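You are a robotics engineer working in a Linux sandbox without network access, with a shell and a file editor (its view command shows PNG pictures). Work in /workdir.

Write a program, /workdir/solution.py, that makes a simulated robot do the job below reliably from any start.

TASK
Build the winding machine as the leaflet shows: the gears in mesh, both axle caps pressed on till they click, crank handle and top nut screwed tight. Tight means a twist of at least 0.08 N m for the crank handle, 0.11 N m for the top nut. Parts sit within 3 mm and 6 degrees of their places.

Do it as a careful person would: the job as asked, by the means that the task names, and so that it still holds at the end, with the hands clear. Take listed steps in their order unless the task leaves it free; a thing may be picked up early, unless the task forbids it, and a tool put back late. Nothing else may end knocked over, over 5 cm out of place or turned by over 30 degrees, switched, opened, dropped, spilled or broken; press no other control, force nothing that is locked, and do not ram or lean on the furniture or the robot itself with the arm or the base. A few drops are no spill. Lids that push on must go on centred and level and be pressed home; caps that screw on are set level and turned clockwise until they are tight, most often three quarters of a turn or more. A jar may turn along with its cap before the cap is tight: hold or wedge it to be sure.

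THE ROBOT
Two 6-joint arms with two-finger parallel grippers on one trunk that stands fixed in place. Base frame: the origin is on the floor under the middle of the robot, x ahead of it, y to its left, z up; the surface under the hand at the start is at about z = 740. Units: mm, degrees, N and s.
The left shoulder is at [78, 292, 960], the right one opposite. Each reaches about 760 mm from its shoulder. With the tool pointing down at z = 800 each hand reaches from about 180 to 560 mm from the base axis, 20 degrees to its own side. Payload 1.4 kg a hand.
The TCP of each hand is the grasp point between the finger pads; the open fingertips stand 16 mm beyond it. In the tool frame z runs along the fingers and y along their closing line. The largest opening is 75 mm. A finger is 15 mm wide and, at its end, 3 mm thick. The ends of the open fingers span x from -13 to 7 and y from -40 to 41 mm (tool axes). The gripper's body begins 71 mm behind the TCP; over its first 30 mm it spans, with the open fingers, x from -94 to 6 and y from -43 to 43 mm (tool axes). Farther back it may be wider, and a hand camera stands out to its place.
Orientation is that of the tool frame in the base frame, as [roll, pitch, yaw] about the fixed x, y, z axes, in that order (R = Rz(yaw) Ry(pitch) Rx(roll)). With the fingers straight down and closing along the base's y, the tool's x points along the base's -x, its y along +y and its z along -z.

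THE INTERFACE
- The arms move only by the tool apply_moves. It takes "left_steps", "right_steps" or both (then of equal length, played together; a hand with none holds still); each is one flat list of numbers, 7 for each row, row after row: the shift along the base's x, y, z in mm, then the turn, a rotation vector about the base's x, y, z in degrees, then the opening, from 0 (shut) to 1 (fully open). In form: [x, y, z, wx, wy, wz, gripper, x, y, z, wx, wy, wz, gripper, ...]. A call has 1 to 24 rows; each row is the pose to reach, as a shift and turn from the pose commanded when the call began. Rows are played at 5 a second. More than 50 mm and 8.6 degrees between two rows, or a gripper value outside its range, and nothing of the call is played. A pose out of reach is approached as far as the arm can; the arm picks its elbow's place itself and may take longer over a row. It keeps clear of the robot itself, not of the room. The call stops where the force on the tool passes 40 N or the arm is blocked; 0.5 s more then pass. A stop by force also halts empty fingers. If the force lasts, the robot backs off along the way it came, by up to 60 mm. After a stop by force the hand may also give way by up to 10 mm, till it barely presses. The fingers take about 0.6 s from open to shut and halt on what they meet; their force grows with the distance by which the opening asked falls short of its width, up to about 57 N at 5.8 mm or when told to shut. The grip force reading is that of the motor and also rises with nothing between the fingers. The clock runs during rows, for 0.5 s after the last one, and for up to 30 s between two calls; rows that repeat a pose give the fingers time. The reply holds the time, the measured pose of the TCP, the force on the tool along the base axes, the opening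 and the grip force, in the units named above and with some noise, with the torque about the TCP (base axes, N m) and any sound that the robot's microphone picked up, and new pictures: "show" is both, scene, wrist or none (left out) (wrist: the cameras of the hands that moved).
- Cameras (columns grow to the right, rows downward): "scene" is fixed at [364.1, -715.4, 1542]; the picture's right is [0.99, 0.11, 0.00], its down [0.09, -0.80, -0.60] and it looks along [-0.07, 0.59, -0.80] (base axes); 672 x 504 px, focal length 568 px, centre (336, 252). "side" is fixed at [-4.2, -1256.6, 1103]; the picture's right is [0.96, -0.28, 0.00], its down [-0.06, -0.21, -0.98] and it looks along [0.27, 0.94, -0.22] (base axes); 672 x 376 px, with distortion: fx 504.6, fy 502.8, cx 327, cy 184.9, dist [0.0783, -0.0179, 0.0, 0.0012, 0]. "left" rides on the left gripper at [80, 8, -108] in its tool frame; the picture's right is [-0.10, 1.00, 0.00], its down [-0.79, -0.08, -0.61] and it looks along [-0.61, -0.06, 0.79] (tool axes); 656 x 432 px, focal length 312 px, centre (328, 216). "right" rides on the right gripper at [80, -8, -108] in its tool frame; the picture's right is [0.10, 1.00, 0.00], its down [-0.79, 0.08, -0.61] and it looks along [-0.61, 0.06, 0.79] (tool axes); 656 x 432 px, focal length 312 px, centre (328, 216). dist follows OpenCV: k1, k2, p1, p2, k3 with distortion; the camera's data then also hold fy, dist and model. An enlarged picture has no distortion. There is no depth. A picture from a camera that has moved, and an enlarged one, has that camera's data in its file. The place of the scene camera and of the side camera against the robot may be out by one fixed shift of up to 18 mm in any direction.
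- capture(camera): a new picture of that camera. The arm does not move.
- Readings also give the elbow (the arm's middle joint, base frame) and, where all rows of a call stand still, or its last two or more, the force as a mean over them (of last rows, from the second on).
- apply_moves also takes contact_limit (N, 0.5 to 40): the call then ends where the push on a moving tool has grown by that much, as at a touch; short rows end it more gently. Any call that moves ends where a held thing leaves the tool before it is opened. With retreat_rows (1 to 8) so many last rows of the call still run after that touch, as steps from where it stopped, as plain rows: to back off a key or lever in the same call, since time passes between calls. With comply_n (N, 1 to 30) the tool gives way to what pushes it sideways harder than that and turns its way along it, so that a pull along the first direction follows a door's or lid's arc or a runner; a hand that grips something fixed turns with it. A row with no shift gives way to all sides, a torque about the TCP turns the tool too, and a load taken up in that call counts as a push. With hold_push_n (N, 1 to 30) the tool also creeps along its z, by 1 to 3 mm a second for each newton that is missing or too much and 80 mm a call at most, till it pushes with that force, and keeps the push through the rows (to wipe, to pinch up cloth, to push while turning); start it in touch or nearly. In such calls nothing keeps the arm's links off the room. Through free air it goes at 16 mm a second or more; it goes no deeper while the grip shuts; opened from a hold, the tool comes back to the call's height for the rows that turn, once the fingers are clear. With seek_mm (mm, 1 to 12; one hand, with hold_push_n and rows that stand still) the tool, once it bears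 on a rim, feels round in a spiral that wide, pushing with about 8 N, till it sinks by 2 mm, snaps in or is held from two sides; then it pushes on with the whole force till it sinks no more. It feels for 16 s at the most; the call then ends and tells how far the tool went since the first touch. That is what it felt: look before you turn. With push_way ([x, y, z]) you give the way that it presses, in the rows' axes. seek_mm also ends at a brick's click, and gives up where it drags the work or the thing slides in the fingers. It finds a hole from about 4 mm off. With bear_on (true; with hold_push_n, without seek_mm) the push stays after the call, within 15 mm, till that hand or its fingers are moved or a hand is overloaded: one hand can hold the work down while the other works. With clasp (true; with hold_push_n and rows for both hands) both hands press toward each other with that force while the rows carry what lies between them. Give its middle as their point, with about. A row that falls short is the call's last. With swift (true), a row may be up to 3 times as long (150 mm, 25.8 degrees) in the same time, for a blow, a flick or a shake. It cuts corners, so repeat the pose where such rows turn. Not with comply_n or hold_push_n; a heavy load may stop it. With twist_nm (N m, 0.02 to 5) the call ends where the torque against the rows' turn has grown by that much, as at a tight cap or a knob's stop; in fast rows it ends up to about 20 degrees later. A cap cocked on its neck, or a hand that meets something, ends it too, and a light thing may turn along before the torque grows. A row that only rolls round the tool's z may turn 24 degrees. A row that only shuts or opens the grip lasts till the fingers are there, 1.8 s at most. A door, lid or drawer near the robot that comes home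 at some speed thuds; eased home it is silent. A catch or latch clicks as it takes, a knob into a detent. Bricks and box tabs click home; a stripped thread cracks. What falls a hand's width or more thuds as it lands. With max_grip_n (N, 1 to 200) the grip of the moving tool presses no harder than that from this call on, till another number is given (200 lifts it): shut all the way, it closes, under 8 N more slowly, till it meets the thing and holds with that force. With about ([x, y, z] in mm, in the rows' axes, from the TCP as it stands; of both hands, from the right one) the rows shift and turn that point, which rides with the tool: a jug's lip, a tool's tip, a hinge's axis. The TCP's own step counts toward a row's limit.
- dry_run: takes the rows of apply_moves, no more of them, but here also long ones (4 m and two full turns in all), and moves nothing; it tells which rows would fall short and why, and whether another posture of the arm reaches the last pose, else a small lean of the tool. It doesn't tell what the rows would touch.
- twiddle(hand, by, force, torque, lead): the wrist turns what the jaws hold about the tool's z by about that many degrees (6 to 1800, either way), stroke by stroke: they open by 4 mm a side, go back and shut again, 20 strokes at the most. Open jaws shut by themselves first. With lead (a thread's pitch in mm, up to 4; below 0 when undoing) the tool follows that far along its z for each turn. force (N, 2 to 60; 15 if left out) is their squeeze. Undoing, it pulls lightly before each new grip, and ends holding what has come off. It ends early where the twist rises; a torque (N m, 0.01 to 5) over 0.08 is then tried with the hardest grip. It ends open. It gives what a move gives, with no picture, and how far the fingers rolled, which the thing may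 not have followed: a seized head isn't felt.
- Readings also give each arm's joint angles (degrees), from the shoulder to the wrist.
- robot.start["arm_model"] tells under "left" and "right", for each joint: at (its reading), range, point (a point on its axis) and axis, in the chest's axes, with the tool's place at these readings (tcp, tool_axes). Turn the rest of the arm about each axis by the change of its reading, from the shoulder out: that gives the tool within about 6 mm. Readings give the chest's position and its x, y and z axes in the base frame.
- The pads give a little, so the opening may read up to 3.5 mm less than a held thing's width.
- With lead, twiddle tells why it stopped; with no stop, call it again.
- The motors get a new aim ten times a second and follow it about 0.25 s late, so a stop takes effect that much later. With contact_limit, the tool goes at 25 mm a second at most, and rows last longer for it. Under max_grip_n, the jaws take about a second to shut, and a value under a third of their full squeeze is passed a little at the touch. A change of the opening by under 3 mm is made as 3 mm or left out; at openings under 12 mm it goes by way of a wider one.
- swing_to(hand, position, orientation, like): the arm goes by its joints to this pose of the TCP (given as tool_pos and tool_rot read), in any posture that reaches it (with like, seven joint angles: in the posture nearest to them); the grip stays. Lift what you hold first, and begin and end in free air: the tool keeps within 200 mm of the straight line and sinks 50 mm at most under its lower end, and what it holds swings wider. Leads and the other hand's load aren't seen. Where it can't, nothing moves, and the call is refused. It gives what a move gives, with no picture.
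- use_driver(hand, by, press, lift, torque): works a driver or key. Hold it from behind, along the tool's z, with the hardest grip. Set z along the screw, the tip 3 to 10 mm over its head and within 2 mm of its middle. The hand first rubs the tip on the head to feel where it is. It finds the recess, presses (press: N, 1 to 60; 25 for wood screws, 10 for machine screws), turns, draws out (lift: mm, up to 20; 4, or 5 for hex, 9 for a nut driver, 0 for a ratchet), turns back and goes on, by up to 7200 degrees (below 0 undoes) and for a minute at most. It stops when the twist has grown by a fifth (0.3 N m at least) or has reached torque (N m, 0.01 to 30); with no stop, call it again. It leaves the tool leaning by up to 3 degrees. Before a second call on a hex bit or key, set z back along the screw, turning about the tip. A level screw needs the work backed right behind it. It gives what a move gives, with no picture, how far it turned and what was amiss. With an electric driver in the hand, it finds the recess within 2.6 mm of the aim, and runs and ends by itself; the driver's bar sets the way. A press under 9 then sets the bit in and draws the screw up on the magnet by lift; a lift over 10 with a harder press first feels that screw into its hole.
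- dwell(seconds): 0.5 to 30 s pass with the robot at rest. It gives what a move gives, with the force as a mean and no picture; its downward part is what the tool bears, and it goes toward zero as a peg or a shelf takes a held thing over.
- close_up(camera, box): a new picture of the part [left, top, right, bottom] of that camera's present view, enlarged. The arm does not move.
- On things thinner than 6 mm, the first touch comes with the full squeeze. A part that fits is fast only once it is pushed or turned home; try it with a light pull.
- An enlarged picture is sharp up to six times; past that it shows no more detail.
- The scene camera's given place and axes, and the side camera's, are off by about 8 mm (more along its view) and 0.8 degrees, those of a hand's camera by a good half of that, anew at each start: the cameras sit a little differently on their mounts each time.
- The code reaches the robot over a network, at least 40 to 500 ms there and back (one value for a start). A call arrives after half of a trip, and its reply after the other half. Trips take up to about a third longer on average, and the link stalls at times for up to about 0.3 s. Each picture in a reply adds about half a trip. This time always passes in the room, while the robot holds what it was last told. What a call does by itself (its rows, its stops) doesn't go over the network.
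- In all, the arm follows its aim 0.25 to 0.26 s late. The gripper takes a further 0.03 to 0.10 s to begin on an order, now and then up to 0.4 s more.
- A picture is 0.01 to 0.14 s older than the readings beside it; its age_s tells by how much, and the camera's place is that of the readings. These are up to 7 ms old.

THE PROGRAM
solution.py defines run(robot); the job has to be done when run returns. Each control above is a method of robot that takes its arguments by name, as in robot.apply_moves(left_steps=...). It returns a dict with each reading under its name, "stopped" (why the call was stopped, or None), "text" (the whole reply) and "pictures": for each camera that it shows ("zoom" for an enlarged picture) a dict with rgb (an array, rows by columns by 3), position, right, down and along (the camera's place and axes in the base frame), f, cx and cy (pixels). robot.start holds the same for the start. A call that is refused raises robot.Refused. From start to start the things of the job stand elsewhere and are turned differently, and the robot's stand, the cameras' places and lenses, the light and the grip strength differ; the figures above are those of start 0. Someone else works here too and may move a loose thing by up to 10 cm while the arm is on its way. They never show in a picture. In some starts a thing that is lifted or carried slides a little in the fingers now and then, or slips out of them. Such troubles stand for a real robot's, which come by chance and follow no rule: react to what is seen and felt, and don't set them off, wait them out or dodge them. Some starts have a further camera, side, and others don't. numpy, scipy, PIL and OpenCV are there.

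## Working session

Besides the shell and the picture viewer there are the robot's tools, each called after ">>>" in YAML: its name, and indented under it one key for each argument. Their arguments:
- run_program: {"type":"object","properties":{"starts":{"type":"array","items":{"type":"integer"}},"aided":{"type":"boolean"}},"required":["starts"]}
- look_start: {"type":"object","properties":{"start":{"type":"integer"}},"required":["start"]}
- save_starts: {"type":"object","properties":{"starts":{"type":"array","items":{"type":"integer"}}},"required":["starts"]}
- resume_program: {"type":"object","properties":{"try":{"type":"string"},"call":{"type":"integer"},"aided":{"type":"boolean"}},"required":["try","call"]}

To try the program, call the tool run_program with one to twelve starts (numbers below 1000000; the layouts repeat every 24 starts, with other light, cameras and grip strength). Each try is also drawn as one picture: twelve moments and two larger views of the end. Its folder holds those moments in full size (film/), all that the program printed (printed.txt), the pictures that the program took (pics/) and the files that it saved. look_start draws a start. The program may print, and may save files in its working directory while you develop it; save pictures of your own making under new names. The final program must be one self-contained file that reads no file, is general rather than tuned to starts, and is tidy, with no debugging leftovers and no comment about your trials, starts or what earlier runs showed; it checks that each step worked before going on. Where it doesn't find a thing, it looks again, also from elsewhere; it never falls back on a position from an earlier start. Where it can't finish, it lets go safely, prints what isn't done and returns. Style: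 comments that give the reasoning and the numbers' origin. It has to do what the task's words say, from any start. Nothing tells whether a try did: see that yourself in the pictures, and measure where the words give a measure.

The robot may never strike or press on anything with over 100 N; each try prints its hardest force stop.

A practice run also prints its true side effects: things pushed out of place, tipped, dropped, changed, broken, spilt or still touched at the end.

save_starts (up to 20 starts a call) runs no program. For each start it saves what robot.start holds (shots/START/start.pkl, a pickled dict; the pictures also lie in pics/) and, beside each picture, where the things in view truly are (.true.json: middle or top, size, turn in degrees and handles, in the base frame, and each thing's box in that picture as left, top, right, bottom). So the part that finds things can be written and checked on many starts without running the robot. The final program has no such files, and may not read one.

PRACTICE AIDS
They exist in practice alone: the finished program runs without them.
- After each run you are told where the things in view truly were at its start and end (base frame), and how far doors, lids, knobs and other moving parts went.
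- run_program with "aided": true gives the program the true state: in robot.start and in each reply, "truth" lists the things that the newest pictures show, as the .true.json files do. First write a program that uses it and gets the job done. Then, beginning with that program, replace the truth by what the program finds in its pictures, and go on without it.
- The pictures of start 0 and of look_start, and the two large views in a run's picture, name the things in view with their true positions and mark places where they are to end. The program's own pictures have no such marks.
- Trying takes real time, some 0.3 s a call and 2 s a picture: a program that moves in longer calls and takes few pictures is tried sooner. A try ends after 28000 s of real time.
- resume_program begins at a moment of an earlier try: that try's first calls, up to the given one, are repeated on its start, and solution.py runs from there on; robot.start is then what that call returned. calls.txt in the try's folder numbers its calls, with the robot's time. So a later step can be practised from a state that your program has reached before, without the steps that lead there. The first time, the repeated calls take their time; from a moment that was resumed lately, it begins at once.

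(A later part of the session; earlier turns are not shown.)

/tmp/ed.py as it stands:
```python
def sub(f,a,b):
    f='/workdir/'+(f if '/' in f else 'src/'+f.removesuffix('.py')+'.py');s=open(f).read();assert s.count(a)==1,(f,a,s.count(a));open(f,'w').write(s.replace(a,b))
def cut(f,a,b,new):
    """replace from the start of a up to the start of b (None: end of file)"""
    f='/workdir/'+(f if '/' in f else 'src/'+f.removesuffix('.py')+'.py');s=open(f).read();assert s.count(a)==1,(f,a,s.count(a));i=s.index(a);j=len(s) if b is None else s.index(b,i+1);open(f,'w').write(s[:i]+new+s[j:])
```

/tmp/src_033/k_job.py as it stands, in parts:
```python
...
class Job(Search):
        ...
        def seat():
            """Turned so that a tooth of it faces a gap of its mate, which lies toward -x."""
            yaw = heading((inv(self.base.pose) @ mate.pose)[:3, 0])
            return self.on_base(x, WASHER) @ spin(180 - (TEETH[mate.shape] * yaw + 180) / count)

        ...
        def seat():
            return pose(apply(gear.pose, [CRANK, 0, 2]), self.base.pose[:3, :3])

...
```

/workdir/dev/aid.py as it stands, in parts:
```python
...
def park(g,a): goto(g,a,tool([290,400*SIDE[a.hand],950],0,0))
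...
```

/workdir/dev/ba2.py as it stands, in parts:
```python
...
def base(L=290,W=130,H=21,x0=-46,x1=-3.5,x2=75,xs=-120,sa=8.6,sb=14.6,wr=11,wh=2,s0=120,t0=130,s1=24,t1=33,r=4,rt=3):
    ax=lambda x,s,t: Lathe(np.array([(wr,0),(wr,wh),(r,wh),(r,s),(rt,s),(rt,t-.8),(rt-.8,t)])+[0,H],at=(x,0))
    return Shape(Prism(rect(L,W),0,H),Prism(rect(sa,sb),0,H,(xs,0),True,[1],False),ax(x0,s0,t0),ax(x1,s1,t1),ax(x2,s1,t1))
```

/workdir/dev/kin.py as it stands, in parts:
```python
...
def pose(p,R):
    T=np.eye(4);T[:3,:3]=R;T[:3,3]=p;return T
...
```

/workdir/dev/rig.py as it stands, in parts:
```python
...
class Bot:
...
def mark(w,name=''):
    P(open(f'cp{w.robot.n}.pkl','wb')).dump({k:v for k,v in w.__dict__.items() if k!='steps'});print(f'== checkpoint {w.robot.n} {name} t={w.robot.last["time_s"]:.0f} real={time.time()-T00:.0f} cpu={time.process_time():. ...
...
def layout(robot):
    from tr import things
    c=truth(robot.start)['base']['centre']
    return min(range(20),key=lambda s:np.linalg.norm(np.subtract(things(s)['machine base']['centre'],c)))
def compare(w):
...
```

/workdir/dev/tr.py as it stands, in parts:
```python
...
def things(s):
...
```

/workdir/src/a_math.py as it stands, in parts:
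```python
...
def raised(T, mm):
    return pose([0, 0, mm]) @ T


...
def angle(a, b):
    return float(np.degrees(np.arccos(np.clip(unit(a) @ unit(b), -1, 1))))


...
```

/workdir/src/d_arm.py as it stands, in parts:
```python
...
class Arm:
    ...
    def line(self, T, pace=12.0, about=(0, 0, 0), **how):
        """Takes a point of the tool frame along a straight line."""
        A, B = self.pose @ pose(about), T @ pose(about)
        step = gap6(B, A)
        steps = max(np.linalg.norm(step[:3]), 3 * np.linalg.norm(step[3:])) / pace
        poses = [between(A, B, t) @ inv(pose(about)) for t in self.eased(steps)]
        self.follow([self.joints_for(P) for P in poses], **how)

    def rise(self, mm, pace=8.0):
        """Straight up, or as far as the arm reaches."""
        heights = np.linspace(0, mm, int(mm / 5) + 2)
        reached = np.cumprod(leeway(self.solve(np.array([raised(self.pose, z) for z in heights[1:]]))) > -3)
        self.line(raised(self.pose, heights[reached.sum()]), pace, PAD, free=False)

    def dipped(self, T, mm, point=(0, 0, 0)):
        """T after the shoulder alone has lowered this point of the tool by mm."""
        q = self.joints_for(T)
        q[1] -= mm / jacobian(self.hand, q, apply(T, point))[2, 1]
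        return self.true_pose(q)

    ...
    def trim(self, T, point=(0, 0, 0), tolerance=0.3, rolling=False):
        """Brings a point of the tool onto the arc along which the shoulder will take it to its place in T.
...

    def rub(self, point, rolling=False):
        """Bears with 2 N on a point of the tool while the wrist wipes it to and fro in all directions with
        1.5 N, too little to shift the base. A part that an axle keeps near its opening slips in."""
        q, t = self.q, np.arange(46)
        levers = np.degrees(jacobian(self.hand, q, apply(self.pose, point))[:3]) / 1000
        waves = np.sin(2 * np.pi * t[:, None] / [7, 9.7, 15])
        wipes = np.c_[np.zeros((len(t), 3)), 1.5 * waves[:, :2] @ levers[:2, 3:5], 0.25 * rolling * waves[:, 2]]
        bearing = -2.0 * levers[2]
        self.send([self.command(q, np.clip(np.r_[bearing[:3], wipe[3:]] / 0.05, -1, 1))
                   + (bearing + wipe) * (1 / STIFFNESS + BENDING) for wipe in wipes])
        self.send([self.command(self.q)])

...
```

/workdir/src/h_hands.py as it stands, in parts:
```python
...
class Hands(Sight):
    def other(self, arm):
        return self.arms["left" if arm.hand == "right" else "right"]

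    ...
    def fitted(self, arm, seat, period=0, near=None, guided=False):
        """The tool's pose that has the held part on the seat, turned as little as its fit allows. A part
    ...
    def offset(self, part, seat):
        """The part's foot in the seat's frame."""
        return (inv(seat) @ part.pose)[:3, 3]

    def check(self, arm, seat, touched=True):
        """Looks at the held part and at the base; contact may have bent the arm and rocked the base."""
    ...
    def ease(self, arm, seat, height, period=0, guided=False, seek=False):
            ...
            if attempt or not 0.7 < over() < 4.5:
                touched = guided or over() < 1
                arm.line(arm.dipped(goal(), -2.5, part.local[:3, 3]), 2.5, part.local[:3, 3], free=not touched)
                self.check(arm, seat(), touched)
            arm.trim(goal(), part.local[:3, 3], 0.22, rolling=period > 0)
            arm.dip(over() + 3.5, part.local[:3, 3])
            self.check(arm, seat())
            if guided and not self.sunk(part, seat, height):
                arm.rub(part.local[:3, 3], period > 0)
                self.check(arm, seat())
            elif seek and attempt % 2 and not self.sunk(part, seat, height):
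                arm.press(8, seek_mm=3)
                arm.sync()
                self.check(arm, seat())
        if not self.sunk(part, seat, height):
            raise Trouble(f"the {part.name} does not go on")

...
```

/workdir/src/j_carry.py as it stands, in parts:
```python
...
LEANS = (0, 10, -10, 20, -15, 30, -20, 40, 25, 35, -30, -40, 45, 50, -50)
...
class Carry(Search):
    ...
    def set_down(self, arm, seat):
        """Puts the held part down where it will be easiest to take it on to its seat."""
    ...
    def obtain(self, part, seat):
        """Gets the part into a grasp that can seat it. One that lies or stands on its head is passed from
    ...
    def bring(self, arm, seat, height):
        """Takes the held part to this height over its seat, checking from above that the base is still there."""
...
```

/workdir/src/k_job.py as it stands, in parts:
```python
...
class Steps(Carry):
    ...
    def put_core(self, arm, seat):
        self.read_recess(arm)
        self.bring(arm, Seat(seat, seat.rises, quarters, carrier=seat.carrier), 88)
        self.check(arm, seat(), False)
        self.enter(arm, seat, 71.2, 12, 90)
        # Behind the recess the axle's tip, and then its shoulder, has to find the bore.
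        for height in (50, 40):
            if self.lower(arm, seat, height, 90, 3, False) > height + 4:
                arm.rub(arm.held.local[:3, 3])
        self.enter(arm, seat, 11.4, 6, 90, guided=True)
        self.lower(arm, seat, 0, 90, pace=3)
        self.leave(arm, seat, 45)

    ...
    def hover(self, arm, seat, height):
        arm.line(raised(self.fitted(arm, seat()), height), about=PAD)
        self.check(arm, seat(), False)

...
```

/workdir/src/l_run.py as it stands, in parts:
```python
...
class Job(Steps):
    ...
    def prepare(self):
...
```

>>> run_program:
  starts: [15,19,12,16]
  aided: true

```text
start 15: the program ran to its end; ended at 795 s after 507 calls; force stops 0; side effects: gear winder guide is still touched; picture: runs/047_start15/film.png
truly, at the start (base frame, mm): machine base middle [483.0, -14.0, 816.0], turned -2.0 degrees; large gear middle [577.0, -290.0, 757.0], turned -2.0 degrees; idler gear middle [396.0, -270.0, 757.0], turned 31.0 degrees; spindle gear middle [514.0, -404.0, 780.0], turned -83.0 degrees; yarn plate middle [462.0, 174.0, 754.0], turned -36.0 degrees; winding core middle [672.0, 240.0, 774.0], turned -14.0 degrees; yarn guide middle [583.0, 271.0, 801.0], turned -7.0 degrees; axle cap middle [436.0, -492.0, 747.0], turned 11.0 degrees; axle cap middle [590.0, -505.0, 747.0], turned -32.0 degrees; crank handle middle [467.0, -521.0, 749.0], turned 53.0 degrees; top nut middle [538.0, 336.0, 752.0], turned -129.0 degrees; gear board middle [530.0, -373.0, 749.0], turned -91.0 degrees; machine parts board middle [516.0, 218.0, 751.0], turned -97.0 degrees
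truly, at the end (base frame, mm): machine base middle [479.0, -6.0, 816.0], turned -7.0 degrees; large gear middle [577.0, -290.0, 757.0], turned -2.0 degrees; idler gear middle [396.0, -270.0, 757.0], turned 31.0 degrees; spindle gear middle [514.0, -404.0, 780.0], turned -83.0 degrees; yarn plate middle [462.0, 174.0, 754.0], turned -36.0 degrees; winding core middle [672.0, 240.0, 774.0], turned -14.0 degrees; yarn guide middle [359.0, 8.0, 817.0], turned -8.0 degrees; axle cap middle [436.0, -492.0, 747.0], turned 11.0 degrees; axle cap middle [590.0, -505.0, 747.0], turned -32.0 degrees; crank handle middle [467.0, -521.0, 749.0], turned 53.0 degrees; top nut middle [538.0, 336.0, 752.0], turned -129.0 degrees; machine parts board middle [516.0, 218.0, 751.0], turned -97.0 degrees; gear board middle [530.0, -373.0, 749.0], turned -91.0 degrees; machine leaflet middle [800.0, -74.0, 873.0], turned -90.0 degrees

start 19: the program ran to its end; ended at 791 s after 557 calls; force stops 0; side effects: gear winder guide is still touched; picture: runs/047_start19/film.png
truly, at the start (base frame, mm): machine base middle [405.0, -28.0, 816.0], turned -178.0 degrees; large gear middle [456.0, -330.0, 757.0], turned 124.0 degrees; idler gear middle [301.0, -288.0, 757.0], turned -94.0 degrees; spindle gear middle [295.0, -357.0, 780.0], turned 7.0 degrees; yarn plate middle [391.0, 116.0, 754.0], turned -92.0 degrees; winding core middle [256.0, 117.0, 775.0], turned -2.0 degrees; yarn guide middle [456.0, 258.0, 801.0], turned 4.0 degrees; axle cap middle [574.0, -372.0, 747.0], turned -114.0 degrees; axle cap middle [333.0, -475.0, 753.0], turned 70.0 degrees; crank handle middle [224.0, -461.0, 749.0], turned -140.0 degrees; top nut middle [263.0, 235.0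, 754.0], turned 22.0 degrees; machine parts board middle [400.0, 194.0, 751.0], turned -86.0 degrees; gear board middle [408.0, -384.0, 749.0], turned -88.0 degrees; machine leaflet middle [683.0, -111.0, 873.0], turned -89.0 degrees
truly, at the end (base frame, mm): machine base middle [400.0, -28.0, 816.0], turned -170.0 degrees; large gear middle [456.0, -330.0, 757.0], turned 124.0 degrees; idler gear middle [301.0, -288.0, 757.0], turned -94.0 degrees; spindle gear middle [295.0, -357.0, 780.0], turned 7.0 degrees; yarn plate middle [391.0, 116.0, 754.0], turned -92.0 degrees; winding core middle [256.0, 117.0, 775.0], turned -2.0 degrees; yarn guide middle [518.0, -9.0, 820.0], turned 8.0 degrees; axle cap middle [574.0, -372.0, 747.0], turned -114.0 degrees; axle cap middle [333.0, -475.0, 753.0], turned 70.0 degrees; crank handle middle [224.0, -461.0, 749.0], turned -140.0 degrees; top nut middle [263.0, 235.0, 754.0], turned 22.0 degrees; machine leaflet middle [683.0, -111.0, 873.0], turned -89.0 degrees; gear board middle [408.0, -384.0, 749.0], turned -88.0 degrees; machine parts board middle [400.0, 194.0, 751.0], turned -86.0 degrees

start 12: the program ran to its end; ended at 768 s after 551 calls; force stops 0; side effects: gear winder guide is still touched; picture: runs/047_start12/film.png
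truly, at the start (base frame, mm): machine base middle [501.0, 66.0, 816.0], turned -160.0 degrees; large gear middle [601.0, -175.0, 757.0], turned -17.0 degrees; idler gear middle [465.0, -211.0, 757.0], turned 10.0 degrees; spindle gear middle [415.0, -363.0, 778.0], turned -28.0 degrees; yarn plate middle [557.0, 297.0, 754.0], turned -108.0 degrees; winding core middle [541.0, 474.0, 774.0], turned -15.0 degrees; yarn guide middle [578.0, 395.0, 801.0], turned -18.0 degrees; axle cap middle [398.0, -175.0, 753.0], turned -49.0 degrees; axle cap middle [360.0, -272.0, 747.0], turned 146.0 degrees; crank handle middle [690.0, -320.0, 749.0], turned 25.0 degrees; top nut middle [442.0, 273.0, 754.0], turned -175.0 degrees; machine parts board middle [503.0, 356.0, 751.0], turned -108.0 degrees; gear board middle [522.0, -236.0, 749.0], turned -88.0 degrees
truly, at the end (base frame, mm): machine base middle [489.0, 75.0, 816.0], turned -158.0 degrees; large gear middle [601.0, -175.0, 757.0], turned -17.0 degrees; idler gear middle [465.0, -211.0, 757.0], turned 10.0 degrees; spindle gear middle [415.0, -363.0, 778.0], turned -28.0 degrees; yarn plate middle [557.0, 296.0, 754.0], turned -108.0 degrees; winding core middle [541.0, 474.0, 774.0], turned -15.0 degrees; yarn guide middle [601.0, 115.0, 817.0], turned -162.0 degrees; axle cap middle [398.0, -175.0, 753.0], turned -49.0 degrees; axle cap middle [360.0, -272.0, 747.0], turned 146.0 degrees; crank handle middle [690.0, -320.0, 749.0], turned 25.0 degrees; top nut middle [442.0, 273.0, 754.0], turned -176.0 degrees; machine leaflet middle [800.0, 62.0, 873.0], turned -90.0 degrees; gear board middle [522.0, -236.0, 749.0], turned -88.0 degrees; machine parts board middle [503.0, 356.0, 751.0], turned -108.0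 degrees

start 16: the program ran to its end; ended at 789 s after 475 calls; force stops 0; side effects: gear winder guide is still touched; picture: runs/047_start16/film.png
truly, at the start (base frame, mm): machine base middle [401.0, -110.0, 816.0], turned 51.0 degrees; large gear middle [524.0, -367.0, 757.0], turned -157.0 degrees; idler gear middle [364.0, -411.0, 757.0], turned 156.0 degrees; spindle gear middle [308.0, -528.0, 778.0], turned 169.0 degrees; yarn plate middle [429.0, 170.0, 754.0], turned -63.0 degrees; winding core middle [307.0, 184.0, 770.0], turned -140.0 degrees; yarn guide middle [532.0, 235.0, 801.0], turned 0.0 degrees; axle cap middle [548.0, -532.0, 753.0], turned 137.0 degrees; axle cap middle [617.0, -476.0, 747.0], turned 173.0 degrees; crank handle middle [586.0, -521.0, 755.0], turned 129.0 degrees; top nut middle [387.0, 262.0, 754.0], turned -148.0 degrees; machine parts board middle [471.0, 175.0, 751.0], turned -90.0 degrees; gear board middle [452.0, -463.0, 749.0], turned -83.0 degrees
truly, at the end (base frame, mm): machine base middle [399.0, -105.0, 816.0], turned 47.0 degrees; large gear middle [524.0, -367.0, 757.0], turned -157.0 degrees; idler gear middle [364.0, -411.0, 757.0], turned 156.0 degrees; spindle gear middle [308.0, -528.0, 778.0], turned 169.0 degrees; yarn plate middle [429.0, 170.0, 754.0], turned -63.0 degrees; winding core middle [307.0, 184.0, 770.0], turned -140.0 degrees; yarn guide middle [317.0, -193.0, 817.0], turned 45.0 degrees; axle cap middle [548.0, -532.0, 753.0], turned 137.0 degrees; axle cap middle [617.0, -476.0, 747.0], turned 173.0 degrees; crank handle middle [586.0, -521.0, 755.0], turned 129.0 degrees; top nut middle [387.0, 262.0, 754.0], turned -148.0 degrees; gear board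 middle [452.0, -463.0, 749.0], turned -83.0 degrees; machine parts board middle [471.0, 175.0, 751.0], turned -90.0 degrees; machine leaflet middle [745.0, -100.0, 873.0], turned -90.0 degrees
truly, parts that move: light switch rocker turns from -7 (shut) to 7 (open) degrees: 7 at the start, 7 to 7 on the way, 7 at the end
```

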